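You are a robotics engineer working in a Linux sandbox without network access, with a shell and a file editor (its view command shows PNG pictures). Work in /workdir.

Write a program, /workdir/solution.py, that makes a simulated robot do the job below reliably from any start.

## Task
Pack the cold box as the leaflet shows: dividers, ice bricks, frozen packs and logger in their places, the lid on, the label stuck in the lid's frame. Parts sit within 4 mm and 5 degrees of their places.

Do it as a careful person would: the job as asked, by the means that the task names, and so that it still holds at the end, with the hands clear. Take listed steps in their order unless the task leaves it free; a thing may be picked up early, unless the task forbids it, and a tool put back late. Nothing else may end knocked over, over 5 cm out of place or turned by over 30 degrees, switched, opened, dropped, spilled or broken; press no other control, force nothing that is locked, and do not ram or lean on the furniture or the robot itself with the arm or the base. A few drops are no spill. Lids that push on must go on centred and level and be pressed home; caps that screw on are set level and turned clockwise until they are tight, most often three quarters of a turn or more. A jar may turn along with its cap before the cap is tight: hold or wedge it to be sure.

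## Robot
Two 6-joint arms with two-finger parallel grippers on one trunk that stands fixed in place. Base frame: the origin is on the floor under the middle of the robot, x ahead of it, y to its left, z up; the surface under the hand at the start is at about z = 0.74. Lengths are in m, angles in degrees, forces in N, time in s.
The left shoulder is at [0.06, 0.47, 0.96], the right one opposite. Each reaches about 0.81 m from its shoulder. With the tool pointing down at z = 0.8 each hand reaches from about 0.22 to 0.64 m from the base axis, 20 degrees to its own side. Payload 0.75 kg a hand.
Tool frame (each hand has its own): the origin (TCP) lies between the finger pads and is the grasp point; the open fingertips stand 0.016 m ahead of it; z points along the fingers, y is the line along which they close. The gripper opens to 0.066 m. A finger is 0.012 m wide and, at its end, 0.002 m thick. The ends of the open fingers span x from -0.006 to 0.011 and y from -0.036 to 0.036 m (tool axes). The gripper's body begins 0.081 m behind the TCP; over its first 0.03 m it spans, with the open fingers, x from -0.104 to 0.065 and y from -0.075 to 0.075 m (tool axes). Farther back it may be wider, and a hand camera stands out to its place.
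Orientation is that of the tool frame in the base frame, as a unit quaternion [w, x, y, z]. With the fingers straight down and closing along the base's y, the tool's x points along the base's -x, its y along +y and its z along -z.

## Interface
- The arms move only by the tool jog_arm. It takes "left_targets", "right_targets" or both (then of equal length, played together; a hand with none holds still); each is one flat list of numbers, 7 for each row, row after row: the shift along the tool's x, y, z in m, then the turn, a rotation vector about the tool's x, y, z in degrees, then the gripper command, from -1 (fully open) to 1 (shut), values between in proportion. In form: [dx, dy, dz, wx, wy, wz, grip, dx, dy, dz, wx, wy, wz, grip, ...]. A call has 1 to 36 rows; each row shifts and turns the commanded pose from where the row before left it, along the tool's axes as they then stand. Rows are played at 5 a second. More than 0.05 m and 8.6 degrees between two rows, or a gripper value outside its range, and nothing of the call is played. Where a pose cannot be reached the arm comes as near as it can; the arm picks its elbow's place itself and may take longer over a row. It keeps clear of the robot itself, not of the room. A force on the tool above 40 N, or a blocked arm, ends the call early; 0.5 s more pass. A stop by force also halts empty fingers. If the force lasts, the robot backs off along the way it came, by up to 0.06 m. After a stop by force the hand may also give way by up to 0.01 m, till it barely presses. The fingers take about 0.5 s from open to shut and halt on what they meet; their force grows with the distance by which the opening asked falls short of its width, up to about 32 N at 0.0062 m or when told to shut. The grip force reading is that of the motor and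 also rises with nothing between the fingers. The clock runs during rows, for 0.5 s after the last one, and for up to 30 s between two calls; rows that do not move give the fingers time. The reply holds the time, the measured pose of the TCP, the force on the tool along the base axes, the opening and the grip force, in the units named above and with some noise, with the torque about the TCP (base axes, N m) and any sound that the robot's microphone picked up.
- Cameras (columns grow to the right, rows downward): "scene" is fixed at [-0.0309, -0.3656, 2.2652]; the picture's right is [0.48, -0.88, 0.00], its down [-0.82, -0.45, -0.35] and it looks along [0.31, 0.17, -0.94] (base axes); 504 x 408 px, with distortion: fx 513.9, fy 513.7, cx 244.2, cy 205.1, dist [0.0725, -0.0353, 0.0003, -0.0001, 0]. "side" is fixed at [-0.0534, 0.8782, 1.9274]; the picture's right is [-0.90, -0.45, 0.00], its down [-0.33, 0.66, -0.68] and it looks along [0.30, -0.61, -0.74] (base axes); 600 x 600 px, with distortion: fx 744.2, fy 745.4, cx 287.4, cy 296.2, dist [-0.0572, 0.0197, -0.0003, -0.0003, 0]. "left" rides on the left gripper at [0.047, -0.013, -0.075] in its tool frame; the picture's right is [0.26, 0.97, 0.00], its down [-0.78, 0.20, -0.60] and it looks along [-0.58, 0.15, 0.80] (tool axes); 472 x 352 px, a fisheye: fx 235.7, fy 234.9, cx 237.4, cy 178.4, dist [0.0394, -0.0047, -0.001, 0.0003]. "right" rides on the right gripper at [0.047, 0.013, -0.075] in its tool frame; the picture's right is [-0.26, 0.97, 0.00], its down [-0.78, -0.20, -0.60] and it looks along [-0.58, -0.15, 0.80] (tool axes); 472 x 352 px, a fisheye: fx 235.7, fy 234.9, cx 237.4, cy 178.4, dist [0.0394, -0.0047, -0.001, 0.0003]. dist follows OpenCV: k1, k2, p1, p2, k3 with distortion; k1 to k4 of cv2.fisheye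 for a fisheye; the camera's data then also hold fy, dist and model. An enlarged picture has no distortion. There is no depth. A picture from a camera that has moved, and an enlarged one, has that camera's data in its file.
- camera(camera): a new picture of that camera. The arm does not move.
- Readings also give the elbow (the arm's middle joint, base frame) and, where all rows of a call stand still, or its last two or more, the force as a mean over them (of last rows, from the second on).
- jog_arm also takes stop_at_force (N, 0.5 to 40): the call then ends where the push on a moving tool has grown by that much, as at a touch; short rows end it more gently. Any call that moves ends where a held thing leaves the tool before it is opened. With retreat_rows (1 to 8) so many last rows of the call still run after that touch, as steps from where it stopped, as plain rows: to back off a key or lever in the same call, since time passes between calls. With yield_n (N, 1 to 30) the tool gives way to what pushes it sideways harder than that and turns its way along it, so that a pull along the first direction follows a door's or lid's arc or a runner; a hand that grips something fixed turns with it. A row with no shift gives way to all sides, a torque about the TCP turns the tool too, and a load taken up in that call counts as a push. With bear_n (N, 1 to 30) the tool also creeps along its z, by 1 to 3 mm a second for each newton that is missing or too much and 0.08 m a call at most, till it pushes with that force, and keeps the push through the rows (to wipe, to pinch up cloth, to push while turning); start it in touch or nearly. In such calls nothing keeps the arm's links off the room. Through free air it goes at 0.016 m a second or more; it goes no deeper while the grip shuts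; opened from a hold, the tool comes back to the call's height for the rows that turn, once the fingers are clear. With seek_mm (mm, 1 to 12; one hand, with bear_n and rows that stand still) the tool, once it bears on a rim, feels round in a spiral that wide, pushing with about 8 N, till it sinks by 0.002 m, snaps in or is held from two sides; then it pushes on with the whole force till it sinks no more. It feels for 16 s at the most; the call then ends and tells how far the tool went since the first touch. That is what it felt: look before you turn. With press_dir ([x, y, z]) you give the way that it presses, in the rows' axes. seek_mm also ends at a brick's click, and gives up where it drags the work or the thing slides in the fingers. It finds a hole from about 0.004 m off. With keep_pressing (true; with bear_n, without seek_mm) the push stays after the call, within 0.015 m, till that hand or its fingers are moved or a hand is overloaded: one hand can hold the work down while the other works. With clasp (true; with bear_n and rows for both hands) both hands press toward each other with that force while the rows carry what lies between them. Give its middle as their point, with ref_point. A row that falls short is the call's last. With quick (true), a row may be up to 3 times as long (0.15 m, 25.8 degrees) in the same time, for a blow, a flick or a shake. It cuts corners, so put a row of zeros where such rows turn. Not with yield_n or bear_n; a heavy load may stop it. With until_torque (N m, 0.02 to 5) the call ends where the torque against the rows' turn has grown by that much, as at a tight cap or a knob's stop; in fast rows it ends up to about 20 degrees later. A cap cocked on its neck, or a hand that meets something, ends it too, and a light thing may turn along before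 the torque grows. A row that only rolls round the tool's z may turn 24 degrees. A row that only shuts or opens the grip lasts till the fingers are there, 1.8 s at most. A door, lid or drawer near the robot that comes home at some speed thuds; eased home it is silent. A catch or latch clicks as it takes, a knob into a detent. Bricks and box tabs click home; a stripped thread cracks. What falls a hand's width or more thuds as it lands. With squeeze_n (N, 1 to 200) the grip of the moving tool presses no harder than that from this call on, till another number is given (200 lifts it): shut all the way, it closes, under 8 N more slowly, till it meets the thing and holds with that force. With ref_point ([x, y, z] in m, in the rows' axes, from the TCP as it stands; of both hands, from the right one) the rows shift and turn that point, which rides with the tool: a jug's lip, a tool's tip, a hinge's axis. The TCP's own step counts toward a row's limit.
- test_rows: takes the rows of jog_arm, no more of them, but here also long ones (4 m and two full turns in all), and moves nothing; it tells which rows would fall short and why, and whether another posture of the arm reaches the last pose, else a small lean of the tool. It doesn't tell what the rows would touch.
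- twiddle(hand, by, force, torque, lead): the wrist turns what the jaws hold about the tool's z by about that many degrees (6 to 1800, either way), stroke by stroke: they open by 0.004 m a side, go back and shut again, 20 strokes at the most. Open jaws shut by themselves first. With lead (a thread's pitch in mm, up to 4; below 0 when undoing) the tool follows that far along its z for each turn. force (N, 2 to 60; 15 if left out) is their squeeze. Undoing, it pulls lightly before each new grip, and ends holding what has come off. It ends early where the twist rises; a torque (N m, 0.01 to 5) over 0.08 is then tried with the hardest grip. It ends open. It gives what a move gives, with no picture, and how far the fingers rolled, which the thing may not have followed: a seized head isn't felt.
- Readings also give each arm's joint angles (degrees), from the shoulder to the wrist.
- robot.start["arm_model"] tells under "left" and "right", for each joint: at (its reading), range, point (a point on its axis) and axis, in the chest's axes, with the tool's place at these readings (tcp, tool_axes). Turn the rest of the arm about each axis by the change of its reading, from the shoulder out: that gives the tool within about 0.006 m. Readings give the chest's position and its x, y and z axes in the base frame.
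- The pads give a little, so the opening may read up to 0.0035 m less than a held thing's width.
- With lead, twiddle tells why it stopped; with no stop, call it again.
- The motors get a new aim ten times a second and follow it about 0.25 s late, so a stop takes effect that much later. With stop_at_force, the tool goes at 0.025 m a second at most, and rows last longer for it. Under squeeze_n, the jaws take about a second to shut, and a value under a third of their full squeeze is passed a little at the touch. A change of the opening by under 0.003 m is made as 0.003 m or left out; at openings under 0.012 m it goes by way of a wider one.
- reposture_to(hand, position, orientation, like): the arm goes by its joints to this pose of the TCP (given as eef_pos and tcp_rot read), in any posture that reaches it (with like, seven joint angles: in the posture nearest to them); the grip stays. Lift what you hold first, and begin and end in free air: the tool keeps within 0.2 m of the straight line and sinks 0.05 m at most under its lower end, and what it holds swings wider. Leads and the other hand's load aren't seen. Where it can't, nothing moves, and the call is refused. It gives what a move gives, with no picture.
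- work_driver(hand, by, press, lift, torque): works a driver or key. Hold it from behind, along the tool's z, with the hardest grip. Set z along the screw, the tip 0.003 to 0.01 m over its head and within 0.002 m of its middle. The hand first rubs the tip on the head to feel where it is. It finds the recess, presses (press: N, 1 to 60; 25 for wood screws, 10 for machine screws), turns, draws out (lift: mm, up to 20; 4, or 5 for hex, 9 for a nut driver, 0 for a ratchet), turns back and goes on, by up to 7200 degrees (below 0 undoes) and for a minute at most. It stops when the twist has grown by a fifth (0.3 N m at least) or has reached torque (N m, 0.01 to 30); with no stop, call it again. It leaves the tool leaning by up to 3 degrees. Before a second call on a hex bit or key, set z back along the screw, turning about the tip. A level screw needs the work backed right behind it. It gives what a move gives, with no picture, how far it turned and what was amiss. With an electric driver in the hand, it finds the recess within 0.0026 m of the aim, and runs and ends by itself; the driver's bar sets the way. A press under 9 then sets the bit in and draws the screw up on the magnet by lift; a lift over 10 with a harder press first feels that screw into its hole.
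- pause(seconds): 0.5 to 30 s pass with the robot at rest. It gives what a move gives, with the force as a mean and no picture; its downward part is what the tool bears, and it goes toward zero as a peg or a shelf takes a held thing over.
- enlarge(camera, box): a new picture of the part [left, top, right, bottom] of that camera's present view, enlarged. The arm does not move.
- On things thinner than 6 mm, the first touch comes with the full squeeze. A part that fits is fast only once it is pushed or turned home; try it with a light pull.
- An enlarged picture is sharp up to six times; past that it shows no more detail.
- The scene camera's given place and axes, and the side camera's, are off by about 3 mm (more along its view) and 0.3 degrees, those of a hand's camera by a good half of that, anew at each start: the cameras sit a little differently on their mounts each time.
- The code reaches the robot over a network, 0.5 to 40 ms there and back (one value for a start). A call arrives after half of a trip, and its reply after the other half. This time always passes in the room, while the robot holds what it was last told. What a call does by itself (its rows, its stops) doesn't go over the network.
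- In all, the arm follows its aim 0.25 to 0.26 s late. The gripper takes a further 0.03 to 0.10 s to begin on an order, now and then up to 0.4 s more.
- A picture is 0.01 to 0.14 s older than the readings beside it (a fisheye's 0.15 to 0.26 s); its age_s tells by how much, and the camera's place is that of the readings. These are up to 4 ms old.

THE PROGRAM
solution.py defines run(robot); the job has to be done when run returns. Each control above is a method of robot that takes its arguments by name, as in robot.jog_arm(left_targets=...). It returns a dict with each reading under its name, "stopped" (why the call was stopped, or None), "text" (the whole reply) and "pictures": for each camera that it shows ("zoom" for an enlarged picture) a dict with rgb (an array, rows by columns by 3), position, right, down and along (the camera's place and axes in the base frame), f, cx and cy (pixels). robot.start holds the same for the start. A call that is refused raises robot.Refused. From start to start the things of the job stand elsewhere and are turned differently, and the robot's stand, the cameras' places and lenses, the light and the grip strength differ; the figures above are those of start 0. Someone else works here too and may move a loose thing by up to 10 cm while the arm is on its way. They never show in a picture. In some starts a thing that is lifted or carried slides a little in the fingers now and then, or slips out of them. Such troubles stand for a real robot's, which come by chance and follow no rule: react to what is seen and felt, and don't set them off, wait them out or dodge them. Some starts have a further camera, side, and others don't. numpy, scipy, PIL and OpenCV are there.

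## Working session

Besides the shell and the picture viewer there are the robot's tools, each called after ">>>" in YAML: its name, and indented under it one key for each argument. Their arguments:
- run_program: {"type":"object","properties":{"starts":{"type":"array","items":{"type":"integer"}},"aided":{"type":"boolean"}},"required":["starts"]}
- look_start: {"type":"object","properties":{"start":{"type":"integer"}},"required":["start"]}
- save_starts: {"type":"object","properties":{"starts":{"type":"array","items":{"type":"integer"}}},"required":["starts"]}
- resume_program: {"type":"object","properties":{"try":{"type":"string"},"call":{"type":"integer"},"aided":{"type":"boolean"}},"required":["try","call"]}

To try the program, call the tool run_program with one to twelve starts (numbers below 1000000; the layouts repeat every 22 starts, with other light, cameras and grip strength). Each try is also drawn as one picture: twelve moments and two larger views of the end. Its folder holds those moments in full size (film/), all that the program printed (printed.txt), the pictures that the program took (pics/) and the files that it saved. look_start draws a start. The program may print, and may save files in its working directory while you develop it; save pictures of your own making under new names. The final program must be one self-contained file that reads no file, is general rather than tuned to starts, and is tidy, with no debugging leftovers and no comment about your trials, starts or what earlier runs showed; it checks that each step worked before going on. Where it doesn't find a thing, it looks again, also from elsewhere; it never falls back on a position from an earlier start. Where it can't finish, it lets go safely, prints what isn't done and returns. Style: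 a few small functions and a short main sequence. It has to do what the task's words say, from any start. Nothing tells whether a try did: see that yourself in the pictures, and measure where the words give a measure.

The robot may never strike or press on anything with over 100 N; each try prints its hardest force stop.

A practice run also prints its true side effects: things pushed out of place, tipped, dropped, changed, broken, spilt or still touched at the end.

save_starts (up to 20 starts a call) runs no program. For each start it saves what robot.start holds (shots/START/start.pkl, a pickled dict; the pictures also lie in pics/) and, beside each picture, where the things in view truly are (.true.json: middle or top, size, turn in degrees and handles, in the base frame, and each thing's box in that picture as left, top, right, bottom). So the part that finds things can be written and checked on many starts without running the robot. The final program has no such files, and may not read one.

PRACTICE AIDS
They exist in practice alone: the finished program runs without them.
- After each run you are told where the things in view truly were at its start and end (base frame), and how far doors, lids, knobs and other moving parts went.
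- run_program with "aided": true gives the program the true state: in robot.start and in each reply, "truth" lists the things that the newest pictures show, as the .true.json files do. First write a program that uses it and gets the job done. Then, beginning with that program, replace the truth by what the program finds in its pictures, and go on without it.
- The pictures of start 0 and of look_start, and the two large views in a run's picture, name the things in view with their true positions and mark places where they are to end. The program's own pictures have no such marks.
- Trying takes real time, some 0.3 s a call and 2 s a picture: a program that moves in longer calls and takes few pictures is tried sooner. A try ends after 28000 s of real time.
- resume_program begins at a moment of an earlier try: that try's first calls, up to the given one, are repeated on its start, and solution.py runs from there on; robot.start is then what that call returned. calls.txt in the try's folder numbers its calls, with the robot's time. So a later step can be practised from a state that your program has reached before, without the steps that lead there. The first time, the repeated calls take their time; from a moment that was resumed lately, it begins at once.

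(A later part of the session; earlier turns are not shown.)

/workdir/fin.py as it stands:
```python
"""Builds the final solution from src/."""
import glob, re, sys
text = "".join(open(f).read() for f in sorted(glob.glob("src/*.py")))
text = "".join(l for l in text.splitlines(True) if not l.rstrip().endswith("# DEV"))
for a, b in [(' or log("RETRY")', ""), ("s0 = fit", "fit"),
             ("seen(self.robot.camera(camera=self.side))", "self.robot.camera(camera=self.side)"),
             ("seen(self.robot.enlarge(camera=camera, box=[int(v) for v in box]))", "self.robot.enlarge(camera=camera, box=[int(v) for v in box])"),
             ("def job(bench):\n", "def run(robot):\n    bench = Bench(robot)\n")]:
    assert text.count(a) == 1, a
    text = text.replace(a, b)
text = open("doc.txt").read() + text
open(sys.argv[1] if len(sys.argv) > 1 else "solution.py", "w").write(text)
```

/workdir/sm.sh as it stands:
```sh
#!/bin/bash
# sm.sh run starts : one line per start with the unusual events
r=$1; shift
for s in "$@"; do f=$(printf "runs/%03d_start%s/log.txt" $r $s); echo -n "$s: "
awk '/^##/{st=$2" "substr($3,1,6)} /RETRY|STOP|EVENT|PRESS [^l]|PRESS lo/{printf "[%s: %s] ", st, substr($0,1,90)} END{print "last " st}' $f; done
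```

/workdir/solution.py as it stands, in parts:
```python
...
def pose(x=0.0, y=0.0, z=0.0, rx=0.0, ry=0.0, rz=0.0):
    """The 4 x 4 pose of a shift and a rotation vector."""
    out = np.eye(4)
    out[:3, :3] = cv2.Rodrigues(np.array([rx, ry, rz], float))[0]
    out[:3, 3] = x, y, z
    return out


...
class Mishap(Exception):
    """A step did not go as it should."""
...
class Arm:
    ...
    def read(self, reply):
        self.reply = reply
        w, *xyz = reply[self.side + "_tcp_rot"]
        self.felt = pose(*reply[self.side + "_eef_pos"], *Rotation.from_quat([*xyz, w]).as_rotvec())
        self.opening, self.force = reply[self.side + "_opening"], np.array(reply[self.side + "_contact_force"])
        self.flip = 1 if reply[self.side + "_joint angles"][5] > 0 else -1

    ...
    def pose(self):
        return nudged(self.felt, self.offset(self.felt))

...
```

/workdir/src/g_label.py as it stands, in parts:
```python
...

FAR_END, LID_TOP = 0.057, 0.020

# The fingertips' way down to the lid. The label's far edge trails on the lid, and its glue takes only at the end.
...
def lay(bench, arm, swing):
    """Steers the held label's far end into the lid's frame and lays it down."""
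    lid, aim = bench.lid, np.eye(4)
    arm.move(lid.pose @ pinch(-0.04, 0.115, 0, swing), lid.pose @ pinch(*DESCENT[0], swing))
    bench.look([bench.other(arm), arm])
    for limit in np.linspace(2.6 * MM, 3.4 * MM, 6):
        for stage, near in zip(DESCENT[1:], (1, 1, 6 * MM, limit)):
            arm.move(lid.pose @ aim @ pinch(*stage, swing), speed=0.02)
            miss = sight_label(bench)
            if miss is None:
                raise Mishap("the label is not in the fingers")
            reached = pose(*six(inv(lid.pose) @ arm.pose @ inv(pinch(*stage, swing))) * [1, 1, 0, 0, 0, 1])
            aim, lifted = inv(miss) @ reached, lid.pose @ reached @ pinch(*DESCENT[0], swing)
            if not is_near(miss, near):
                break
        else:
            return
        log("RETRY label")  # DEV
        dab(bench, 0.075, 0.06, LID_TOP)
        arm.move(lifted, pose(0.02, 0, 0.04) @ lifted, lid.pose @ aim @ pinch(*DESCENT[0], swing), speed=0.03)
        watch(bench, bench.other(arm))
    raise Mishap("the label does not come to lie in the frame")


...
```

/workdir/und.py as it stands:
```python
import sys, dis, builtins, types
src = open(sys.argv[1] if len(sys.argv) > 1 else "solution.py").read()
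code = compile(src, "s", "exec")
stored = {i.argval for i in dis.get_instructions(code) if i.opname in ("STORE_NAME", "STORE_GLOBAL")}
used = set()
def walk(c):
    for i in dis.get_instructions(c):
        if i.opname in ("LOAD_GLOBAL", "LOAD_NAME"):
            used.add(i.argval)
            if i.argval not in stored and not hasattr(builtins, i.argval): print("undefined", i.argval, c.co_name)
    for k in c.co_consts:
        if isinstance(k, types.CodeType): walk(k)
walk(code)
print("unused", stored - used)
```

```bash
cd /workdir && cat src/a_geom.py src/b_vision.py src/c_things.py src/f_logger.py
```

```text
from collections import namedtuple
from functools import partial
from itertools import product

import cv2
import numpy as np
from scipy.linalg import block_diag
from scipy.optimize import least_squares
from scipy.spatial import ConvexHull
from scipy.spatial.transform import Rotation

MM, DEG = 0.001, np.pi / 180


# ---------------------------------------------------------------- poses

def pose(x=0.0, y=0.0, z=0.0, rx=0.0, ry=0.0, rz=0.0):
    """The 4 x 4 pose of a shift and a rotation vector."""
    out = np.eye(4)
    out[:3, :3] = cv2.Rodrigues(np.array([rx, ry, rz], float))[0]
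    out[:3, 3] = x, y, z
    return out


def six(T):
    """The shift and the rotation vector of a pose."""
    return np.r_[T[:3, 3], Rotation.from_matrix(T[:3, :3]).as_rotvec()]


def apply(T, points):
    return np.asarray(points, float) @ T[:3, :3].T + T[:3, 3]


def nudged(T, step):
    """T shifted along, and turned in its place about, the base's axes."""
    out = pose(0, 0, 0, *step[3:]) @ T
    out[:3, 3] = T[:3, 3] + step[:3]
    return out


def gap(T, goal):
    """The step that nudges T to the goal."""
    return np.r_[goal[:3, 3] - T[:3, 3], six(goal @ inv(T))[3:]]


def raised(T, height):
    return pose(z=max(height - T[2, 3], 0)) @ T


def heading(T):
    return np.arctan2(-T[0, 1], T[1, 1])


inv, norm = np.linalg.inv, np.linalg.norm


# ---------------------------------------------------------------- pictures and edge fitting

class View:
    """A picture with its lens and the pose of its camera."""

    def __init__(self, picture):
        self.data = picture
        self.pose = np.eye(4)
        self.pose[:3] = np.column_stack([picture[k] for k in ("right", "down", "along", "position")])
        self.pose = pose(*six(self.pose))
        self.size = np.array(picture["rgb"].shape[1::-1])
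        self.log = np.log(cv2.GaussianBlur(picture["rgb"].astype(np.float32), (0, 0), 0.6) + 10)
        if picture.get("model") == "fisheye":
            rows, columns = np.indices(self.log.shape[:2])
            self.log[np.hypot(columns - picture["cx"], rows - picture["cy"]) > 1.09 * picture["f"]] = np.nan

    def pixels(self, points):
        """Where points that are given in the camera's frame show in the picture."""
        c, (x, y, z) = self.data, np.moveaxis(points, -1, 0)
        if c.get("model") == "fisheye":
            radius = np.hypot(x, y) + 1e-12
            angle = np.arctan2(radius, z)
            scale = angle * np.polyval([*c["dist"][::-1], 1], np.minimum(angle, 1.5) ** 2) / radius
        else:
            scale = 1 / np.maximum(z, 1e-6)
            if c.get("model") == "radial":
                scale = scale * np.polyval([c["dist"][1], c["dist"][0], 1], (x * x + y * y) * scale ** 2)
        return np.stack([c["f"] * x * scale + c["cx"], c.get("fy", c["f"]) * y * scale + c["cy"]], -1)

    def project(self, points):
        return self.pixels(apply(inv(self.pose), points))


def sample(image, pixels):
    """The image at a grid of pixel positions; not a number outside it."""
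    grid = np.clip(pixels, -9, 9999).astype(np.float32)
    return cv2.remap(image, grid[..., 0], grid[..., 1], cv2.INTER_LINEAR, borderValue=(np.nan,) * 3)


def edge_hits(view, pixels, normals, contrast, reach):
    """The four clearest edges across each model point: their offsets in pixels and strengths from 0 to 1."""
    offsets = np.arange(-reach - 2, reach + 3)
    line = pixels[:, None] + offsets[:, None] * normals[:, None]
    along = normals[:, None, ::-1] * [1.5, -1.5]
    profile = np.mean([sample(view.log, line + k * along) for k in (-1, 0, 1)], 0)
    slope = profile[:, 2:] - profile[:, :-2]
    signed = np.einsum("nmc,nc->nm", slope, contrast[:, :3])
    rise = np.nan_to_num(np.maximum(signed, 0) + contrast[:, 3:] * norm(slope, axis=2))
    before, at, after = rise[:, :-2], rise[:, 1:-1], rise[:, 2:]
    strength = np.where((at > before) & (at >= after), at ** 2 / (at ** 2 + 0.06 ** 2), 0)
    offset = offsets[2:-2] + np.clip((after - before) / np.maximum(4 * at - 2 * before - 2 * after, 1e-6), -0.5, 0.5)
    best = np.argsort(-strength, 1)[:, :4]
    return np.take_along_axis(offset, best, 1), np.take_along_axis(strength, best, 1)


def settle(slopes, offset, strength, weight, here, tries, fine):
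    """The change of the unknowns (in units of their spread) that best lays the model points on edges."""
    count = len(here)
    starts = np.random.default_rng(0).normal(size=(tries, count)) * 1.3 - here
    starts[0] = 0

    def pull(steps, width):
        miss = offset - (steps @ slopes.T)[..., None]
        return miss, strength * np.exp(-0.5 * (miss / width) ** 2)

    def merit(steps, width):
        return pull(steps, width)[1].max(2) @ weight - 0.5 * ((here + steps) ** 2).sum(1)

    width = max(fine, 0.4 * np.median(norm(slopes, axis=1))) if tries > 1 else 1.5 * fine
    steps = starts[np.argsort(-merit(starts, width))[:40]]
    for width in np.geomspace(width, fine, 14):
        miss, near = pull(steps, width)
        trust = weight / (near.sum(2) + 0.3) / fine ** 2
        normal = (slopes.T * (trust * near.sum(2))[:, None]) @ slopes + np.eye(count)
        push = (trust * (near * miss).sum(2)) @ slopes - here - steps
        steps = steps + np.linalg.solve(normal, push[..., None])[..., 0]
    best = np.argmax(merit(steps, fine))
    return steps[best], inv(normal[best])


def fit(view, things, place, spread, blockers=(), tries=1500, fine=0.8):
    """Lays the edges of things on a picture.

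    place(unknowns) sets the poses of the camera and the things; spread is how far each unknown may be
    off. Gives the unknowns, their covariance and, for each thing, the share of its edge points in view
    that were found and their number.
    """
    spread = np.diag(spread) if np.ndim(spread) == 1 else spread
    here = np.zeros(len(spread))

    def shown(unknowns, aside=0):
        place(spread @ unknowns)
        points = [e[:, :3] + bool(aside) * 0.2 * MM * e[:, aside:aside + 3] for e in edges]
        return view.project(np.concatenate([apply(t.pose, p) for t, p in zip(things, points)]))

    for starts in (tries, 1, 1):
        place(spread @ here)
        edges = [t.outline(view, [*things, *blockers]) for t in things]
        owner = np.repeat(np.arange(len(things)), [len(e) for e in edges])
        if len(owner) < 8:
            return spread @ here, spread @ spread.T, [(0.0, 0)] * len(things)
        pixels = shown(here)
        tangent, inward = shown(here, 3) - pixels, shown(here, 6) - pixels
        normals = tangent[:, ::-1] * [1, -1] / (norm(tangent, axis=1)[:, None] + 1e-12)
        normals *= np.where((normals * inward).sum(1) < 0, -1, 1)[:, None]
        moves = np.array([shown(here + 0.01 * unit) - pixels for unit in np.eye(len(here))])
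        slopes = (moves * normals).sum(2).T / 0.01
        reach = int(np.clip(3 * np.percentile(norm(slopes, axis=1), 80), 5, 60)) if starts > 1 else int(5 * fine)
        offset, strength = edge_hits(view, pixels, normals, np.concatenate(edges)[:, 9:13], reach)
        weight = 0.5 * np.minimum(1, 4 * norm(tangent, axis=1)) * np.array([t.weight for t in things])[owner]
        step, covariance = settle(slopes, offset, strength, weight, here, starts, fine)
        here = here + step
    place(spread @ here)
    found = ((abs(offset - (slopes @ step)[:, None]) < 1.8 * fine) & (strength > 0.3)).any(1)
    view.marks = getattr(view, "marks", []) + [(shown(here), found)]  # DEV
    hits = np.bincount(owner, found, len(things))
    return spread @ here, spread @ covariance @ spread.T, [(h / max(len(e), 1), h) for h, e in zip(hits, edges)]


def search(view, things, arrange, middle, turns, others, span, cell=3 * MM):
    """For each turn, the pose near the middle at which the things, set by arrange(pose), best match what the others
    leave of the picture; the best of them comes first."""
    reach, margin = round(span / cell), round(0.24 / cell)
    ticks = np.arange(-2 * (reach + margin), 2 * (reach + margin) + 1) * cell / 2
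    plane = np.stack([*np.meshgrid(ticks, ticks), np.zeros((len(ticks),) * 2)], -1) + middle
    flat = cv2.GaussianBlur(sample(view.log, view.project(plane)), (0, 0), 1.0)
    slope = np.nan_to_num([cv2.Sobel(flat, -1, 1 - k, k) / 2 for k in (0, 1)])
    eye, maps, finds = view.pose[:3, 3], {}, []

    def cells(points):
        return (eye + (points - eye) * ((middle[2] - eye[2]) / (points[:, 2:] - eye[2])) - middle)[:, :2] / cell

    def strength(sector, *contrast):
        across = slope[0] * np.float32(np.cos(sector * np.pi / 12)) + slope[1] * np.float32(np.sin(sector * np.pi / 12))
        square = (across ** 2).sum(2)
        rise = np.maximum(across @ np.float32(contrast[:3]), 0) + np.float32(contrast[3]) * np.sqrt(square)
        rise *= (square / ((slope ** 2).sum((0, 3)) + 1e-9)) ** 3
        return cv2.GaussianBlur(cv2.dilate(rise ** 2 / (rise ** 2 + 0.1 ** 2), None), (0, 0), 1.0)[::2, ::2].copy()

    for other in others:
        covered = cv2.convexHull(np.int32(2 * (cells(apply(other.pose, other.edges[:, :3])) + reach + margin)))
        slope *= cv2.fillConvexPoly(np.ones_like(flat), covered, 0)
    for turn in turns:
        arrange(pose(*middle, rz=turn))
        score, count = np.zeros((2 * reach + 1,) * 2, np.float32), 0
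        for thing in things:
            edges = thing.outline(view, things)
            at, ahead, inside = (cells(apply(thing.pose, edges[:, :3] + k * MM)) for k in (0, edges[:, 3:6], edges[:, 6:9]))
            normals = (ahead - at)[:, ::-1] * [1, -1]
            normals *= np.where((normals * (inside - at)).sum(1) < 0, -1, 1)[:, None]
            for (i, j), normal, edge in zip(np.clip(at.round().astype(int) + margin, 0, 2 * margin), normals, edges):
                key = (round(np.arctan2(normal[1], normal[0]) * 12 / np.pi) % 24, *edge[9:13])
                if key not in maps:
                    maps[key] = strength(*key)
                score += maps[key][j:j + 2 * reach + 1, i:i + 2 * reach + 1]
            count += len(edges)
        _, top, _, (i, j) = cv2.minMaxLoc(score / max(count, 1))
        finds.append((-top, turn, middle + np.array([i - reach, j - reach, 0]) * cell))
    return [pose(*place, rz=turn) for _, turn, place in sorted(finds)]


# ---------------------------------------------------------------- the things and their edges

TABLE, RIM, FLOOR = 0.740, 0.905, 0.763
GROOVES = np.array([109, 71, 33, 3, -35, -73]) * MM
POCKET, HANDLE = -0.1187, 0.085

# How the inner side of an edge differs from the outer: in log red, green and blue, and in any way.
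BRIGHT, DARK, ANY = (0.33, 0.33, 0.33, 0), (-0.33, -0.33, -0.33, 0), (0, 0, 0, 0.5)
WARM, BLUE, MEAT = (1, 0, -1, 0), (-0.7, 0, 0.7, 0), (0.6, -0.8, -0.2, 0)


def line(a, b, inward, contrast, faces=(0,) * 6, radius=0.0, pitch=4 * MM):
    """Points along an edge: place, tangent, inward direction, contrast, normals of the faces beside it, radius."""
    a, b = np.array(a, float), np.array(b, float)
    count = max(1, round(norm(b - a) / pitch))
    rest = np.r_[(b - a) / norm(b - a), inward, contrast, faces, radius]
    return [np.r_[a + (b - a) * (i + 0.5) / count, rest] for i in range(count)]


def rectangle(half_x, half_y, z, contrast, x=0.0, y=0.0):
    out = []
    for s in (-1, 1):
        out += line((x + s * half_x, y - half_y, z), (x + s * half_x, y + half_y, z), (-s, 0, 0), contrast)
        out += line((x - half_x, y + s * half_y, z), (x + half_x, y + s * half_y, z), (0, -s, 0), contrast)
    return out


def trace(points, contrast):
    """The edges of an outline, given in mm, that runs anticlockwise in the (x, z) plane."""
    points = np.array(points) * MM
    return [e for a, b in zip(points, points[1:]) for e in line(a, b, np.cross(b - a, (0, 1, 0)) / norm(b - a), contrast)]


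def prism(profile, half, contrast, radius=0.0, y=0.0):
    """The edges and the corners of an anticlockwise (x, z) profile drawn out along y, grown by the radius."""
    edges, across = [], np.array([0, 1.0, 0])
    ring = np.array([(x, y, z) for x, z in profile])
    normals = np.cross(across, np.roll(ring, -1, 0) - ring)
    normals /= norm(normals, axis=1)[:, None]
    for a, b, normal, before in zip(ring, np.roll(ring, -1, 0), normals, np.roll(normals, 1, 0)):
        edges += line(a - half * across, a + half * across, -normal - before, contrast, (*normal, *before), radius)
        for side in (across, -across):
            edges += line(a + half * side, b + half * side, -normal - side, contrast, (*normal, *side), radius)
    grown = radius * np.r_[np.eye(3), -np.eye(3)]
    return edges, [a + s * half * across + g for a in ring for s in (-1, 1) for g in grown]


def block(half_x, half_y, top, bottom, contrast, radius, y=0.0):
    x, high, low = half_x - radius, top - radius, bottom + radius
    return prism([(-x, low), (x, low), (x, high), (-x, high)], half_y - radius, contrast, radius, y)


def corners(a, b):
    return list(product(*zip(a, b)))


class Thing:
    """Something with a pose, edges to find it by and convex solids that hide what lies behind it.

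    Its frame lies in the middle of its top, with z up.
    """

    def __init__(self, name, edges, solids, clear=False):
        self.name, self.pose, self.clear, self.weight = name, np.eye(4), clear, 0.6 if clear else 1.0
        self.edges = np.array(edges).reshape(-1, 20)
        self.solids = [np.unique(ConvexHull(s).equations.round(6), axis=0) + [0, 0, 0, 0.2 * MM] for s in solids]

    def distance(self, points):
        """Roughly how near the points come to the thing."""
        local = apply(inv(self.pose), points)
        return min([(local @ planes[:, :3].T + planes[:, 3]).max(1).min() for planes in self.solids], default=1)

    def hides(self, eye, points):
        start = apply(inv(self.pose), eye)
        rays = apply(inv(self.pose), points) - start
        out = np.zeros(len(points), bool)
        for planes in self.solids:
            speed = rays @ planes[:, :3].T + 1e-12
            cuts = -(planes[:, :3] @ start + planes[:, 3]) / speed
            enters, leaves = np.where(speed < 0, cuts, 0).max(1), np.where(speed > 0, cuts, 1).min(1)
            out |= enters < leaves
        return out

    def outline(self, view, blockers):
        """The edge points that the view shows; an edge between two faces counts where it is a silhouette."""
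        eye = view.pose[:3, 3]
        rays = apply(inv(self.pose), eye) - self.edges[:, :3]
        lift = self.edges[:, 19]
        keep = ((rays * self.edges[:, 13:16]).sum(1) - lift) * ((rays * self.edges[:, 16:19]).sum(1) - lift) <= 0
        if self.clear and norm(rays[0]) < 0.6:
            keep &= self.edges[:, 12] == 0
        edges, rays = self.edges[keep], rays[keep]
        tangent, radius = edges[:, 3:6], edges[:, 19:]
        rays -= tangent * (rays * tangent).sum(1)[:, None]
        far = norm(rays, axis=1)[:, None] + 1e-9
        aside = np.cross(rays, tangent) / far
        aside *= -np.sign((aside * edges[:, 6:9]).sum(1))[:, None]
        edges[:, :3] += radius * (aside * np.sqrt(np.maximum(1 - (radius / far) ** 2, 0)) + rays * radius / far ** 2)
        points = apply(self.pose, edges[:, :3])
        if not len(points):
            return edges
        seen = np.isfinite(sample(view.log, view.project(points)[:, None])[:, 0, 0])
        for thing in blockers:
            if thing is not self or not self.clear:
                seen[seen] = ~thing.hides(eye, points[seen])
        return edges[seen]


def make_box():
    floor, shelf = FLOOR - RIM, -0.063
    edges = rectangle(0.100, 0.159, 0, ANY) + rectangle(0.0805, 0.1395, 0, DARK) + rectangle(0.078, 0.137, -0.004, DARK)
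    edges += rectangle(0.0243, 0.0103, shelf, DARK, y=POCKET)
    solids = [corners((-0.1, -0.159, TABLE - RIM), (0.1, 0.159, floor)), corners((-0.1, -0.137, floor), (0.1, -0.101, shelf))]
    wall = [(0, floor), (0, -0.004), (0.0025, 0), (0.022, 0), (0.022, floor)]
    for s in (-1, 1):
        solids.append([(s * (0.078 + out), y, z) for out, z in wall for y in (-0.159, 0.159)])
        solids.append([(x, s * (0.137 + out), z) for out, z in wall for x in (-0.1, 0.1)])
        for y in GROOVES:
            edges += line((s * 0.0835, y - 0.004, 0), (s * 0.0835, y + 0.004, 0), (-s, 0, 0), DARK)
            for t in (-1, 1):
                edges += line((s * 0.0805, y + t * 0.0047, 0), (s * 0.0835, y + t * 0.0047, 0), (0, -t, 0), DARK)
                edges += line((s * 0.078, y + t * 0.0023, -0.01), (s * 0.078, y + t * 0.0023, floor + 0.01), (0, -t, 0), DARK, pitch=0.01)
    return Thing("box", edges, solids)


def make_rack(half, top):
    """The long edges of the plate under a row of parts that have their tops at that height."""
    z = TABLE + 0.004 - top
    return Thing("rack", [line((s * 0.0695, -half, z), (s * 0.0695, half, z), (-s, 0, 0), ANY, pitch=2 * MM) for s in (-1, 1)], [])


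def make_divider():
    x, cut, low = 0.0825, 0.005, -0.110
    profile = [(cut - x, low), (x - cut, low), (x, low + cut), (x, -cut), (x - cut, 0), (cut - x, 0), (-x, -cut), (-x, low + cut)]
    edges, solid = prism(profile, 0.002, WARM)
    return Thing("divider", edges + rectangle(x - cut, 0.002, 0, BRIGHT), [solid])


def make_brick():
    edges, solid = block(0.075, 0.011, 0, -0.122, BLUE, 0.006)
    return Thing("brick", edges, [solid])


def make_pack():
    """A clear bag, known by its seams, the sausage in it and the sticker that some bags bear."""
    seams = [(75, 12, -126), (75, 12, 2), (56, 6, -1), (36, 14, -9), (-60, 13, -7), (-75, 3, -3), (-75, 4, -126)]
    sausage = [(-56, 0, -36), (-62, -1, -47), (-53, -2, -58), (-59, -2, -75), (-55, 0, -89), (-62, -2, -100),
               (-49, -1, -110), (-17, 1, -114), (19, 0, -109), (36, 1, -97), (36, 2, -51), (28, 1, -40),
               (36, 0, -26), (28, 4, -16), (-14, 5, -8), (-49, 5, -14), (-63, 3, -25), (-56, 0, -36)]
    sticker = [(-28, -8, -103), (-1, -14, -62), (0, -12, -42), (36, -10, -40), (36, 0, -5), (-10, -3, -3),
               (-72, 2, -6), (-73, 1, -110)]
    edges = trace(seams, ANY) + trace(sausage, MEAT) + trace(sticker, BRIGHT)
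    solid = [*np.array(seams) * MM, *corners((-0.058, -0.014, -0.015), (0.036, 0.014, -0.115))]
    return Thing("pack", edges, [solid], clear=True)


def make_logger():
    edges, solid = block(0.023, 0.009, 0, -0.085, WARM, 0.003)
    return Thing("logger", edges, [solid])


def make_lid():
    edges, plate = block(0.100, 0.159, 0, -0.020, ANY, 0.003)
    edges += rectangle(0.061, 0.042, 0, DARK) + rectangle(0.0595, 0.0405, 0, BRIGHT)
    handles = [block(0.05, 0.011, 0.020, -0.004, ANY, 0.003, y) for y in (-HANDLE, HANDLE)]
    return Thing("lid", edges + handles[0][0] + handles[1][0], [plate, handles[0][1], handles[1][1]])


def make_label():
    x, y, band = 0.057, 0.038, 0.0378
    edges = line((-x, -y, 0), (-x, y, 0), (1, 0, 0), BRIGHT) + rectangle((x - band) / 2, y, 0, BLUE, x=(x + band) / 2)
    for s in (-1, 1):
        edges += line((-x, s * y, 0), (band, s * y, 0), (0, -s, 0), BRIGHT)
    dispenser = corners((-0.022, -0.057, -0.075), (0.086, 0.057, -0.004))
    return Thing("label", edges, [dispenser, corners((-x, -y, -0.02), (0, y, -0.006))])


def make_finger(side):
    """A finger in the tool's frame as it stands when shut."""
    front, back, outer, low_back, low_outer = np.array([(8.5, 0, 16), (-1.2, 0, 16), (8.5, 2.1, 16), (-9.8, 2.3, -8), (13.1, 11.9, -6.5)]) * [MM, side * MM, MM]
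    edges = line(front, back, (0, 0, -1), DARK, pitch=1.5 * MM) + line(back, low_back, (1, 0, 0), DARK, pitch=2 * MM)
    edges += line(outer, low_outer, (0, -side, 0), DARK, pitch=2 * MM)
    root = corners((-0.025, side * 0.005, -0.036), (0.026, side * 0.029, -0.07))
    return Thing("finger", edges, [[front, back, outer, *root]])


# ---------------------------------------------------------------- a logger that has fallen over

def sight_logger(bench):
    """Finds from its orange silhouette in two pictures how the logger stands or lies."""
    logger, half = bench.logger, np.array([0.023, 0.009, 0.0425])
    ways = np.transpose([(np.cos(a), np.sin(a)) for a in np.arange(0, 360, 10) * DEG])
    best, shapes = np.r_[logger.pose[:2, 3], TABLE + 0.02, 0, 0, 0], []

    def misfit(unknowns):
        points = apply(pose(*unknowns), corners(MM - half, half - MM))
        widths = [((view.project(points) @ ways).max(0) - extent) * pixel for view, _, extent, pixel in shapes[-2:]]
        return np.r_[np.ravel(widths), points[:, 2].min() - MM - TABLE] / MM

    for show, reach in (bench.close_up, 0.25), (bench.close_up, 0.1), (bench.from_above, 0):
        view = show(best[:3], reach)
        orange = np.uint8(np.nan_to_num(view.log @ (1, 0, -1)) > 0.8)
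        patches = cv2.findContours(orange, cv2.RETR_EXTERNAL, cv2.CHAIN_APPROX_SIMPLE)[0]
        if not patches:
            raise Mishap("no logger is to be seen")
        extent = (max(patches, key=cv2.contourArea)[:, 0] @ ways).max(0) + 0.5
        shapes.append((view, np.float32(orange), extent, norm(view.pose[:3, 3] - best[:3]) / view.data["f"]))
        starts = [np.r_[best[:3], turn] for turn in Rotation.random(12, 0).as_rotvec()]
        best = min((least_squares(misfit, start, x_scale=slack(1, 1, 1, 2, 2, 2), max_nfev=30) for start in starts), key=lambda found: found.cost).x
        note(view, None, [], "fallen"); log("  blob", np.round(best / U, 1), round(np.sqrt(np.mean(misfit(best) ** 2)), 2))  # DEV
    if np.sqrt(np.mean(misfit(best) ** 2)) > 3:
        raise Mishap("the logger is not on the table")

    def likeness(T):
        """The display is near the top, the foot is near where it was, and the logger has not turned end for end."""
        display = apply(T, [[(0, half[1], -0.022)]])
        signs = [0.5 - sample(orange, view.project(display))[0, 0] for view, orange, *_ in shapes if view.pose[:3, 2] @ T[:3, 1] < -0.2]
        return np.nansum(signs) - norm(apply(T - logger.pose, (0, 0, -2 * half[2]))) + 0.2 * T[:3, 2] @ logger.pose[:3, 2]

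    logger.pose = max((pose(*best) @ pose(0, 0, 0, *flip) @ pose(z=half[2]) for flip in np.pi * np.eye(4, 3)), key=likeness)
    tru(logger, bench.box)  # DEV


def stand_up(bench):
    """Takes the fallen logger lightly by its top, turns it upright in the fingers against the box's wall and sets it
    down; one that lies badly for this is only drawn nearer."""
    log("EVENT stand up")  # DEV
    logger, arm, beside = bench.logger, bench.right, apply(bench.box.pose, (0.13, -0.235, TABLE - RIM))
    quarter = max((pose(rz=turn * DEG) for turn in (0, 90, 180, 270)), key=lambda Q: (logger.pose @ Q)[2, 0])
    depth, width, _ = abs(apply(quarter, (0.046, 0.018, 0)))

    def hand(T, pitch=0.0, back=0.0):
        return tips(*apply(T, (0, 0, -0.014)), pitch, heading(T @ quarter)) @ pose(z=0.006 - back)

    def cost(T):
        return arm.strain(T) + crowding(bench, apply(T, arm.hull(width + 0.02)), logger)

    pitch = min(np.arange(25, -6, -5) * DEG, key=lambda pitch: cost(hand(logger.pose, pitch)))
    log("  plan", round(six(quarter)[5] / DEG), round(heading(logger.pose @ quarter) / DEG), pitch / DEG, round(cost(hand(logger.pose, pitch)), 3))  # DEV
    bench.known.append(logger)
    if cost(hand(logger.pose, pitch)) > 0.05:
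        return drag(bench, arm, logger, apply(logger.pose @ quarter, (depth / 2 - 0.006, 0, -0.014)), beside + (0, 0, depth - 0.006))
    arm.asked = OPEN
    arm.move(raised(hand(logger.pose, pitch, 0.06), 0.97), hand(logger.pose, pitch, 0.06))
    bench.look([arm], logger, slack(1.5, 1.5, 1.5, 2, 2, 2))
    bench.forget([logger])
    arm.asked = width + 0.02
    arm.move(hand(logger.pose, pitch, 0.03), hand(logger.pose, pitch), speed=0.03, free=False)
    arm.grip(0, squeeze_n=4)
    if abs(arm.opening - width) > 0.004:
        raise Mishap("the fingers missed the logger")
    bent, wall = np.arccos(-arm.pose[:3, 2] @ logger.pose[:3, 2]), bench.box.pose @ pose(-0.098, -0.12, -0.015)
    swing = [hand(wall @ pose(ry=share * 50 * DEG) @ pose(-depth / 2, z=0.085) @ inv(quarter), share * (bent - 50 * DEG))
             for share in np.linspace(-1, 0, 6)]
    clear = pose(-0.015) @ swing[0]
    arm.move(raised(arm.pose, 1.02), raised(clear, 1.02), clear)
    arm.move(*swing, speed=0.02, free=False)
    logger.pose = min((pose(*beside + (x, y, 0.083)) for x in (0.03, 0.05) for y in (0, 0.02)), key=lambda T: cost(hand(T)))
    down = hand(logger.pose)
    arm.move(pose(-0.005, z=0.05) @ swing[-1], raised(down, 1.02), pose(z=0.03) @ down)
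    arm.move(down, speed=0.02, free=False)
    arm.grip(width + 0.012)
    arm.let_go()


def stow_logger(bench):
    """Puts the logger into its pocket; one that has fallen over in an attempt at this is first stood up again."""
    for _ in range(4 if bench.tried else 0):
        bench.park()
        sight_logger(bench)
        if abs(bench.logger.pose[2, 2]) > 0.98:
            break
        stand_up(bench)
    stow(bench, "logger", POCKET)
```

```bash
cd /workdir && cat devtail.py exp1.py exps/all2.py lg.sh; ls runs | tail -20
```

```text
import pickle, time
np.set_printoptions(precision=3, suppress=True, linewidth=250)
U = np.array([MM] * 3 + [DEG] * 3)
LOG = []
_f = open("log.txt", "w")
def log(*a):
    print(*a, file=_f, flush=True)
def keep(p, **k):
    d = dict(p, **k); d["png"] = cv2.imencode(".png", d.pop("rgb"))[1]; LOG.append(d)
def truth(d, n):
    return [t for t in d.get("truth") or [] if n in t["name"]]
LAST = {}
def seen(reply):
    LAST["truth"] = reply.get("truth"); return reply
def note(view, arm=None, things=(), tag=None):
    k = dict(cam=arm.side, felt=arm.felt, op=arm.opening, hand=arm.pose, t=arm.reply["t"]) if arm else dict(cam="scene")
    keep(view.data, tag=tag or LAST.get("tag", ""), marks=getattr(view, "marks", [])[-1:], pose=view.pose, truth=LAST.get("truth"), things=[(t.name, t.pose) for t in things], **k)
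    log("  pic", len(LOG) - 1)
def step(*a):
    LAST["tag"] = " ".join(map(str, a)); log("##", *a)
def tru(thing, box):
    at = apply(pose(0.411, -0.014, RIM) @ inv(box.pose) @ thing.pose, (0, 0, -dict(divider=0.055, brick=0.061, pack=0.064, logger=0.0425, lid=0.005).get(thing.name, 0)))
    ts = truth(LAST, thing.name)
    if ts:
        t = min(ts, key=lambda t: norm(at - t["centre"]))
        log("  TRUE", t["centre"], t["yaw"], t["tilt"], t["foot_top_z"], "est-true", np.round((at - t["centre"]) / MM, 1), "rot", np.round(six(inv(box.pose) @ thing.pose)[3:] / DEG, 1))
def zoom(robot, middle, half, cam="scene", tag=""):
    wide = View(robot.start["pictures"][cam])
    at = wide.project(np.array(middle)); w = half / norm(middle - wide.pose[:3, 3]) * wide.data["f"] * wide.size / wide.size[1]
    box = np.r_[np.maximum(at - w, 0), np.minimum(at + w, wide.size)]
    d = robot.enlarge(camera=cam, box=[int(v) for v in box]); keep(d["pictures"]["zoom"], tag=tag, cam=cam, truth=d.get("truth"))
    return View(d["pictures"]["zoom"])
def hpic(a, tag, box=None):
    d = a.robot.enlarge(camera=a.side, box=box) if box else a.robot.camera(camera=a.side)
    p = d["pictures"]["zoom" if box else a.side]; keep(p, tag=tag, cam=a.side, felt=a.felt, op=a.opening, q=a.reply[a.side + "_joint angles"], truth=d.get("truth")); return View(p)
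def run(robot):
    try: main(robot)
    finally: pickle.dump(LOG, open("log.pkl", "wb")); pickle.dump(JL, open("jl.pkl", "wb"))
JL = []
def setup(robot, state=None):
    if state:
        state = pickle.loads(__import__("zlib").decompress(__import__("base64").b64decode(state)))
        robot.start = state["start"]
    g = Bench(robot); g.things = list(g.ranks)
    if state:
        for t, p in zip(g.things, state["poses"]): t.pose = p
        g.waiting = {n: [g.things[i] for i in l] for n, l in state["waiting"].items()}; g.known = [g.things[i] for i in state["known"]]
        for i, T, w in state.get("packed", []): g.packed[g.things[i]] = T; g.things[i].weight = w
        for a, d in zip(g.arms, state["arms"]):
            a.__dict__.update(d); a.read(a.reply); a.held = None if d["held"] is None else g.things[d["held"]]
        return g
    for a in g.arms: a.park()
    for row in g.waiting.values(): g.survey(row, g.close_up)
    g.find("box")
    for a in g.arms: calibrate(g, a)
    return g
def save(g, name):
    st = dict(g.robot.start); st["pictures"] = {k: dict(p, rgb=np.zeros_like(p["rgb"])) for k, p in st["pictures"].items()}; T = list(g.ranks)
    arms = [dict({k: v for k, v in a.__dict__.items() if k not in ("robot", "fingers")}, held=T.index(a.held) if a.held else None) for a in g.arms]
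    d = dict(start=st, poses=[t.pose for t in T], arms=arms, known=[T.index(t) for t in g.known], packed=[(T.index(t), P, t.weight) for t, P in g.packed.items()], waiting={n: [T.index(t) for t in l] for n, l in g.waiting.items()})
    open(name + ".pkl", "wb").write(__import__("zlib").compress(pickle.dumps(d))); log("SAVE", name, max(g.left.reply["t"], g.right.reply["t"]))
def shots(g, at, half, tag):
    for cam in ("scene", "side"):
        if cam in g.robot.start["pictures"]: zoom(g.robot, np.array(at), half, cam, tag); log("  pic", len(LOG) - 1)
    for t in LOG[-1]["truth"] or []:
        if "lid" in t["name"] or "label" in t["name"]: log("  T", {k: v for k, v in t.items() if k != "box"})
def tell(g, tag):
    zoom(g.robot, g.right.pose[:3, 3] - (0, 0, 0.02), 0.1, "side" if "side" in g.robot.start["pictures"] else "scene", tag); t = [t for t in LOG[-1]["truth"] if "logger" in t["name"]]
    log("   ", tag, len(LOG) - 1, g.right.opening, g.right.reply["right_grasp_force"], t and (t[0]["centre"], t[0]["yaw"], t[0]["tilt"], t[0]["foot_top_z"]))
def topple(g, way):
    g.find("logger"); a, t = g.right, g.logger; a.asked = 0
    d = np.array([np.cos(way * DEG), np.sin(way * DEG)]); r = 0.012 + 0.023 * abs(d[0]) + 0.009 * abs(d[1])
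    A, B = (tips(*(t.pose[:2, 3] + s * d), 0.815, 20 * DEG, 10 * DEG) for s in (-r, 0.025))
    a.move(raised(a.pose, 1.0), raised(A, 1.0), A); a.move(B, speed=0.03, free=False); a.move(raised(a.pose, 1.0)); a.park(); g.forget([t])
def main(robot):
    job(setup(robot, STATE) if STATE else Bench(robot))
#!/bin/bash
# lg.sh run start from to : compact log
f=$(printf "runs/%03d_start%s/log.txt" $1 $2)
sed -n "/$3/,/$4/p" $f | sed -E "s/np.float64\(([0-9.]{3,4})[0-9.]*\)/\1/g" | sed -E 's/\[ +/[/g; s/ +/ /g; s/ \]/]/g; s/ sd \[[^]]*\]//; s/ off \[[^]]*\]//; s/-0\.([] ])/0\1/g; s/([0-9])\.([] ])/\1\2/g' | cut -c1-${5:-130} | sed -z 's/\n pic/ #/g'
049_start70
050_start60
051_start70
052_start70
053_start71
053_start72
053_start73
053_start74
053_start75
053_start76
053_start77
053_start78
053_start79
053_start80
053_start81
053_start83
054_start10
054_start60
054_start73
054_start81
```

```bash
cd /workdir && ./sm.sh 53 71 72 74 75 76 77 78 79 80 83 | cut -c1-600; for s in 80 83; do echo == $s; ./lg.sh 53 $s "## brick 0.018" "SAVE" 150 | grep -E "lower|RETRY|TRUE" | cut -c1-140; done
```

```text
71: [pack -0.056: EVENT wider look] [pack -0.056: RETRY] [pack -0.056: EVENT straighten 22.2] [label : RETRY label] last label 
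72: [brick -0.088: RETRY] [lid 0: EVENT the fingers do not get round the lid] [lid fetch: EVENT drag] [lid fetch: EVENT drag] last label 
74: [pack 0.088: EVENT stopped in row 7 (left hand): the held thing left the tool; the commanded pose is no] [pack 0.088: STOP left stopped in row 7 (left hand): the held thing left the tool; the commanded pose i] [pack 0.088: EVENT the pack slipped out] last label 
75: last label 
76: [pack -0.056: EVENT wider look] last label 
77: last label 
78: [logger -0.119: EVENT stopped in row 5 (right hand): the held thing left the tool; the commanded pose is n] [logger -0.119: STOP right stopped in row 5 (right hand): the held thing left the tool; the commanded pose] [logger -0.119: EVENT the logger slipped out] [lid fetch: EVENT drag] last label 
79: [brick 0.018: EVENT wider look] [lid 0: EVENT stopped in row 7 (left hand): the held thing left the tool; the commanded pose is no] [lid 0: STOP left stopped in row 7 (left hand): the held thing left the tool; the commanded pose i] [lid 0: EVENT the lid slipped out] [lid 0: EVENT wider look] [lid 0: RETRY] last label 
80: [brick 0.018: RETRY] [brick 0.018: RETRY] [brick 0.018: RETRY] [lid fetch: EVENT drag] [lid 0: RETRY] last label 
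83: [brick -0.088: RETRY] [brick -0.088: RETRY] [brick -0.088: RETRY] [label : RETRY label] last label 
== 80
 TRUE [0.654, 0.269, 0.805] -129.0 0 [0.744, 0.866] est-true [0.4 4 -0.1] rot [0.8 -0.3 -38.2]
 lower 0.03 lean 0.0 foot [-0.9 -1.2 27.9 0.5 -0.4 -0.1]
 lower 0.02 lean 0.0 foot [-0.5 -1 14.5 0.7 -0.4 -0.2]
 TRUE [0.407, 0.002, 0.98] -91.0 1 [0.918, 1.042] est-true [-1.7 0.6 0.8] rot [-0.3 -0.8 0.3]
 lower 0.004 lean 0.0 foot [0.3 0.2 5.6 0 -0.3 0.2]
 lower -0.018 lean 0.0 foot [-1.2 2.9 -20.8 0.7 0.2 0.4]
 TRUE [0.412, 0.006, 0.944] -90.0 1 [0.883, 1.006] est-true [-1.9 0.2 0.8] rot [0 0.8 0.5]
 lower -0.028 lean 0.0 foot [2.2 1.5 -31.5 0.1 0 0]
 lower -0.05 lean 0.0 foot [6 -2.3 -32.4 -1.2 -1.7 0]
RETRY
 lower 0.03 lean 0.0 foot [0.4 -0.4 32.3 -0.4 -0.4 -0.1]
 lower 0.02 lean 0.0 foot [0.6 -0.7 13.3 0.3 0.2 0.2]
 TRUE [0.409, 0.008, 0.979] -91.0 3 [0.915, 1.043] est-true [-1.9 1.2 0.2] rot [1.4 3.2 -0.2]
 lower 0.004 lean 0.0 foot [2.9 1.9 3.1 0 -0.2 0.1]
 lower -0.018 lean 0.0 foot [-2.6 0.6 -20.6 0.3 0.2 -0.1]
 TRUE [0.409, 0.008, 0.945] -90.0 2 [0.883, 1.008] est-true [-2.4 1 -0.5] rot [0.3 -0.2 -0.5]
 lower -0.028 lean 0.0 foot [-1.5 -1.5 -24.8 -0.2 -0.1 -0.5]
 lower -0.05 lean 0.0 foot [2.5 -3 -33.5 -1.2 -1.4 -0.2]
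RETRY
 lower 0.03 lean 0.0 foot [-1.5 0.7 33.9 -0.2 -0.1 -0.1]
 lower 0.02 lean 0.0 foot [-0.7 0.6 15.1 0.6 0.2 0.1]
 TRUE [0.411, 0.0, 0.982] -90.0 2 [0.919, 1.046] est-true [-1.2 0.2 0] rot [1 2.1 -0.1]
 lower 0.004 lean 0.0 foot [1.6 1.4 3.5 0.3 0.2 0.1]
 lower -0.018 lean 0.0 foot [-1.3 0.7 -18.9 0.1 0.1 0.1]
 TRUE [0.411, 0.001, 0.947] -90.0 1 [0.885, 1.009] est-true [-1 0.9 -1.1] rot [0 -0.1 -0.1]
 lower -0.028 lean 0.0 foot [-0.7 -0.6 -26.9 -0.4 -0.1 0]
 lower -0.05 lean 0.0 foot [3.2 -4.2 -33.9 -1.3 -1.5 -0.2]
RETRY
 lower 0.03 lean 0.0 foot [-1.8 -2.9 37 -0.8 -0.2 -0.3]
 lower 0.02 lean 0.0 foot [-2.5 -0.9 12.3 0.5 0.5 -0.2]
 TRUE [0.406, 0.001, 0.98] -90.0 2 [0.916, 1.044] est-true [-1.7 0.9 0] rot [0.3 2.6 0.2]
 lower 0.004 lean 0.0 foot [3.2 3.2 5.3 -0.1 -0.2 0.3]
 lower -0.018 lean 0.0 foot [-1.7 2.4 -20.7 0.3 -0.1 0.2]
 TRUE [0.408, 0.005, 0.945] -90.0 1 [0.883, 1.007] est-true [-1 1.2 -0.5] rot [0.1 -0.5 -0.1]
 lower -0.028 lean 0.0 foot [0.6 -1.4 -22 -0.4 -0.6 -0.3]
 lower -0.05 lean 0.0 foot [-0.2 1.4 -47.4 -0.1 -0.3 0.6]
 TRUE [0.408, 0.005, 0.919] -89.0 1 [0.857, 0.981] est-true [0 -1 -0.5] rot [-0.5 0 0.7]
 lower -0.075 lean 0.0 foot [0.8 0.2 -70.1 -0.4 -0.6 0.3]
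 lower -0.099 lean 0.0 foot [-0.6 0.4 -96.1 -0.1 -0.2 0.3]
 lower -0.124 lean 0.0 foot [0.2 0.7 -120.5 -0.2 -0.4 0.2]
 TRUE [0.409, 0.007, 0.824] -90.0 0 [0.763, 0.885] est-true [3.6 -2.7 4.7] rot [-0.5 -0.1 0.1]
== 83
 TRUE [0.593, 0.315, 0.805] -97.0 0 [0.744, 0.866] est-true [-0.3 3.5 -0.2] rot [0 0 -6.5]
 lower 0.03 lean 0.0 foot [-1.1 0.5 27.8 0.4 0 -0.5]
 lower 0.02 lean 0.0 foot [0.5 -1.2 14.4 0.4 -0.1 0.1]
 TRUE [0.41, 0.003, 0.98] -91.0 1 [0.919, 1.042] est-true [-1.1 2.2 -0.2] rot [1.7 0.3 -0.3]
 lower 0.004 lean 0.0 foot [0.5 0.2 2.9 0.4 -0.1 -0.2]
 lower -0.018 lean 0.0 foot [1.2 2.7 -20.6 0.3 0.1 0.7]
 TRUE [0.412, 0.005, 0.946] -90.0 1 [0.884, 1.008] est-true [-0.3 2.1 -0.9] rot [0.5 0.2 0.5]
 lower -0.028 lean 0.0 foot [1.3 1.2 -30.8 0.3 0 0.3]
 lower -0.05 lean 0.0 foot [-0.2 4.5 -53.4 0.6 0.3 0.3]
 TRUE [0.411, 0.006, 0.914] -90.0 0 [0.852, 0.975] est-true [-0.5 2.6 -0.8] rot [0.6 -0.3 0]
 lower -0.075 lean 0.0 foot [1.2 2.3 -73.3 -0.1 -0.1 0.6]
 lower -0.099 lean 0.0 foot [2.2 2.6 -96.7 -0.1 -0.3 0.5]
 lower -0.124 lean 0.0 foot [1.6 3.1 -123.4 0.2 0.1 0.6]
 TRUE [0.413, 0.005, 0.824] -90.0 0 [0.763, 0.885] est-true [-3.1 -1.2 4.5] rot [0 0.2 0.4]
```

```bash
cd /workdir && for s in 71 72 74 75 76 77 78 79 80 83; do echo == $s; grep "sight" runs/053_start$s/log.txt | tail -2 | cut -c1-190; done
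```

```text
== 71
  sight [ 1.3 -1.4 -0.5] [75.5 18.8] 0.92 [([0.413, -0.014, 0.92], -90.0, 0, 0.895), ([0.416, -0.015, 0.937], -91.0, 12, 0.925)]
  sight [ 1.  -0.8  0. ] [19.  75.5] 0.98 [([0.413, -0.016, 0.92], -90.0, 0, 0.895), ([0.415, -0.016, 0.925], -91.0, 0, 0.925)]
== 72
  sight [ 0.8 -1.4 -0.5] [75.6 19.3] 0.88 [([0.41, -0.016, 0.92], -90.0, 0, 0.895), ([0.413, -0.018, 0.936], -91.0, 10, 0.925)]
  sight [ 1.  -1.3 -0.6] [75.7 19.2] 0.92 [([0.411, -0.017, 0.92], -90.0, 0, 0.895), ([0.412, -0.018, 0.925], -91.0, 0, 0.925)]
== 74
  sight [0.5 1.2 0. ] [18.5 75.5] 0.85 [([0.412, -0.016, 0.92], -90.0, 0, 0.895), ([0.415, -0.015, 0.939], -90.0, 14, 0.925)]
  sight [2.5 0.2 0. ] [75.5 19.5] 0.94 [([0.412, -0.017, 0.92], -90.0, 0, 0.895), ([0.415, -0.016, 0.925], -90.0, 0, 0.925)]
== 75
  sight [ 0.4 -1.   0.6] [18.9 75.1] 0.75 [([0.411, -0.015, 0.92], -90.0, 0, 0.895), ([0.413, -0.016, 0.937], -90.0, 11, 0.925)]
  sight [ 0.  -0.8  0. ] [74.5 18.5] 0.88 [([0.413, -0.016, 0.92], -90.0, 0, 0.895), ([0.413, -0.017, 0.925], -90.0, 0, 0.925)]
== 76
  sight [1.5 1.2 0. ] [75.5 18.5] 0.88 [([0.411, -0.016, 0.92], -90.0, 0, 0.895), ([0.414, -0.014, 0.938], -90.0, 13, 0.925)]
  sight [ 3.3  1.2 -0.5] [75.7 19.8] 0.99 [([0.412, -0.016, 0.92], -90.0, 0, 0.895), ([0.415, -0.016, 0.925], -90.0, 0, 0.925)]
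== 77
  sight [1.  1.7 0. ] [75.5 18.5] 0.93 [([0.411, -0.015, 0.92], -90.0, 0, 0.895), ([0.414, -0.013, 0.939], -90.0, 15, 0.925)]
  sight [ 2.6 -1.   1. ] [19.6 75.7] 0.99 [([0.412, -0.016, 0.92], -90.0, 0, 0.895), ([0.414, -0.017, 0.925], -89.0, 0, 0.925)]
== 78
  sight [ 1.  -0.3  0. ] [75.5 19. ] 0.91 [([0.412, -0.015, 0.92], -90.0, 0, 0.895), ([0.414, -0.015, 0.937], -90.0, 11, 0.925)]
  sight [ 1.  -0.5  0. ] [75. 19.] 0.99 [([0.413, -0.016, 0.92], -90.0, 0, 0.895), ([0.414, -0.016, 0.925], -90.0, 0, 0.925)]
== 79
  sight [0.9 0.7 0.7] [18.9 75.7] 0.91 [([0.41, -0.015, 0.92], -90.0, 0, 0.895), ([0.413, -0.014, 0.938], -89.0, 14, 0.925)]
  sight [ 2.7 -0.4  1. ] [19.7 76.1] 0.96 [([0.412, -0.017, 0.92], -90.0, 0, 0.895), ([0.414, -0.017, 0.925], -89.0, 0, 0.925)]
== 80
  sight [-0.5  0.7  0. ] [75.5 18.5] 0.85 [([0.409, -0.017, 0.92], -90.0, 0, 0.895), ([0.411, -0.016, 0.938], -90.0, 13, 0.925)]
  sight [ 1.  -0.6  0.4] [19.3 75.6] 0.95 [([0.41, -0.017, 0.92], -90.0, 0, 0.895), ([0.411, -0.017, 0.925], -90.0, 0, 0.925)]
== 83
  sight [0.5 1.  0. ] [19. 76.] 0.93 [([0.412, -0.016, 0.92], -90.0, 0, 0.895), ([0.414, -0.015, 0.937], -90.0, 13, 0.925)]
  sight [ 0.9 -0.3  0.6] [19.4 75.7] 0.99 [([0.413, -0.016, 0.92], -90.0, 0, 0.895), ([0.413, -0.016, 0.925], -90.0, 0, 0.925)]
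```

```bash
cd /workdir && cp -r src src_bak055 && python - <<'E'
p='src/g_label.py'; s=open(p).read()
s=s.replace('''FAR_END, LID_TOP = 0.057, 0.020
''','''# Half the label's length, how far it creeps forward as it is rubbed down, and the lid's height over the rim.
FAR_END, CREEP, LID_TOP = 0.057, 0.001, 0.020
''')
s=s.replace('''                raise Mishap("the label is not in the fingers")
''','''                raise Mishap("the label is not in the fingers")
            miss = pose(CREEP) @ miss
''')
open(p,'w').write(s)
E
python fin.py && python und.py solution.py && grep -nE "log\(|note\(|tell\(|DEV|LAST|truth|seen\(|open\(" solution.py; wc solution.py
```

```text
unused {'run', '__doc__'}
73:        self.log = np.log(cv2.GaussianBlur(picture["rgb"].astype(np.float32), (0, 0), 0.6) + 10)
 1343  8863 65547 solution.py
```

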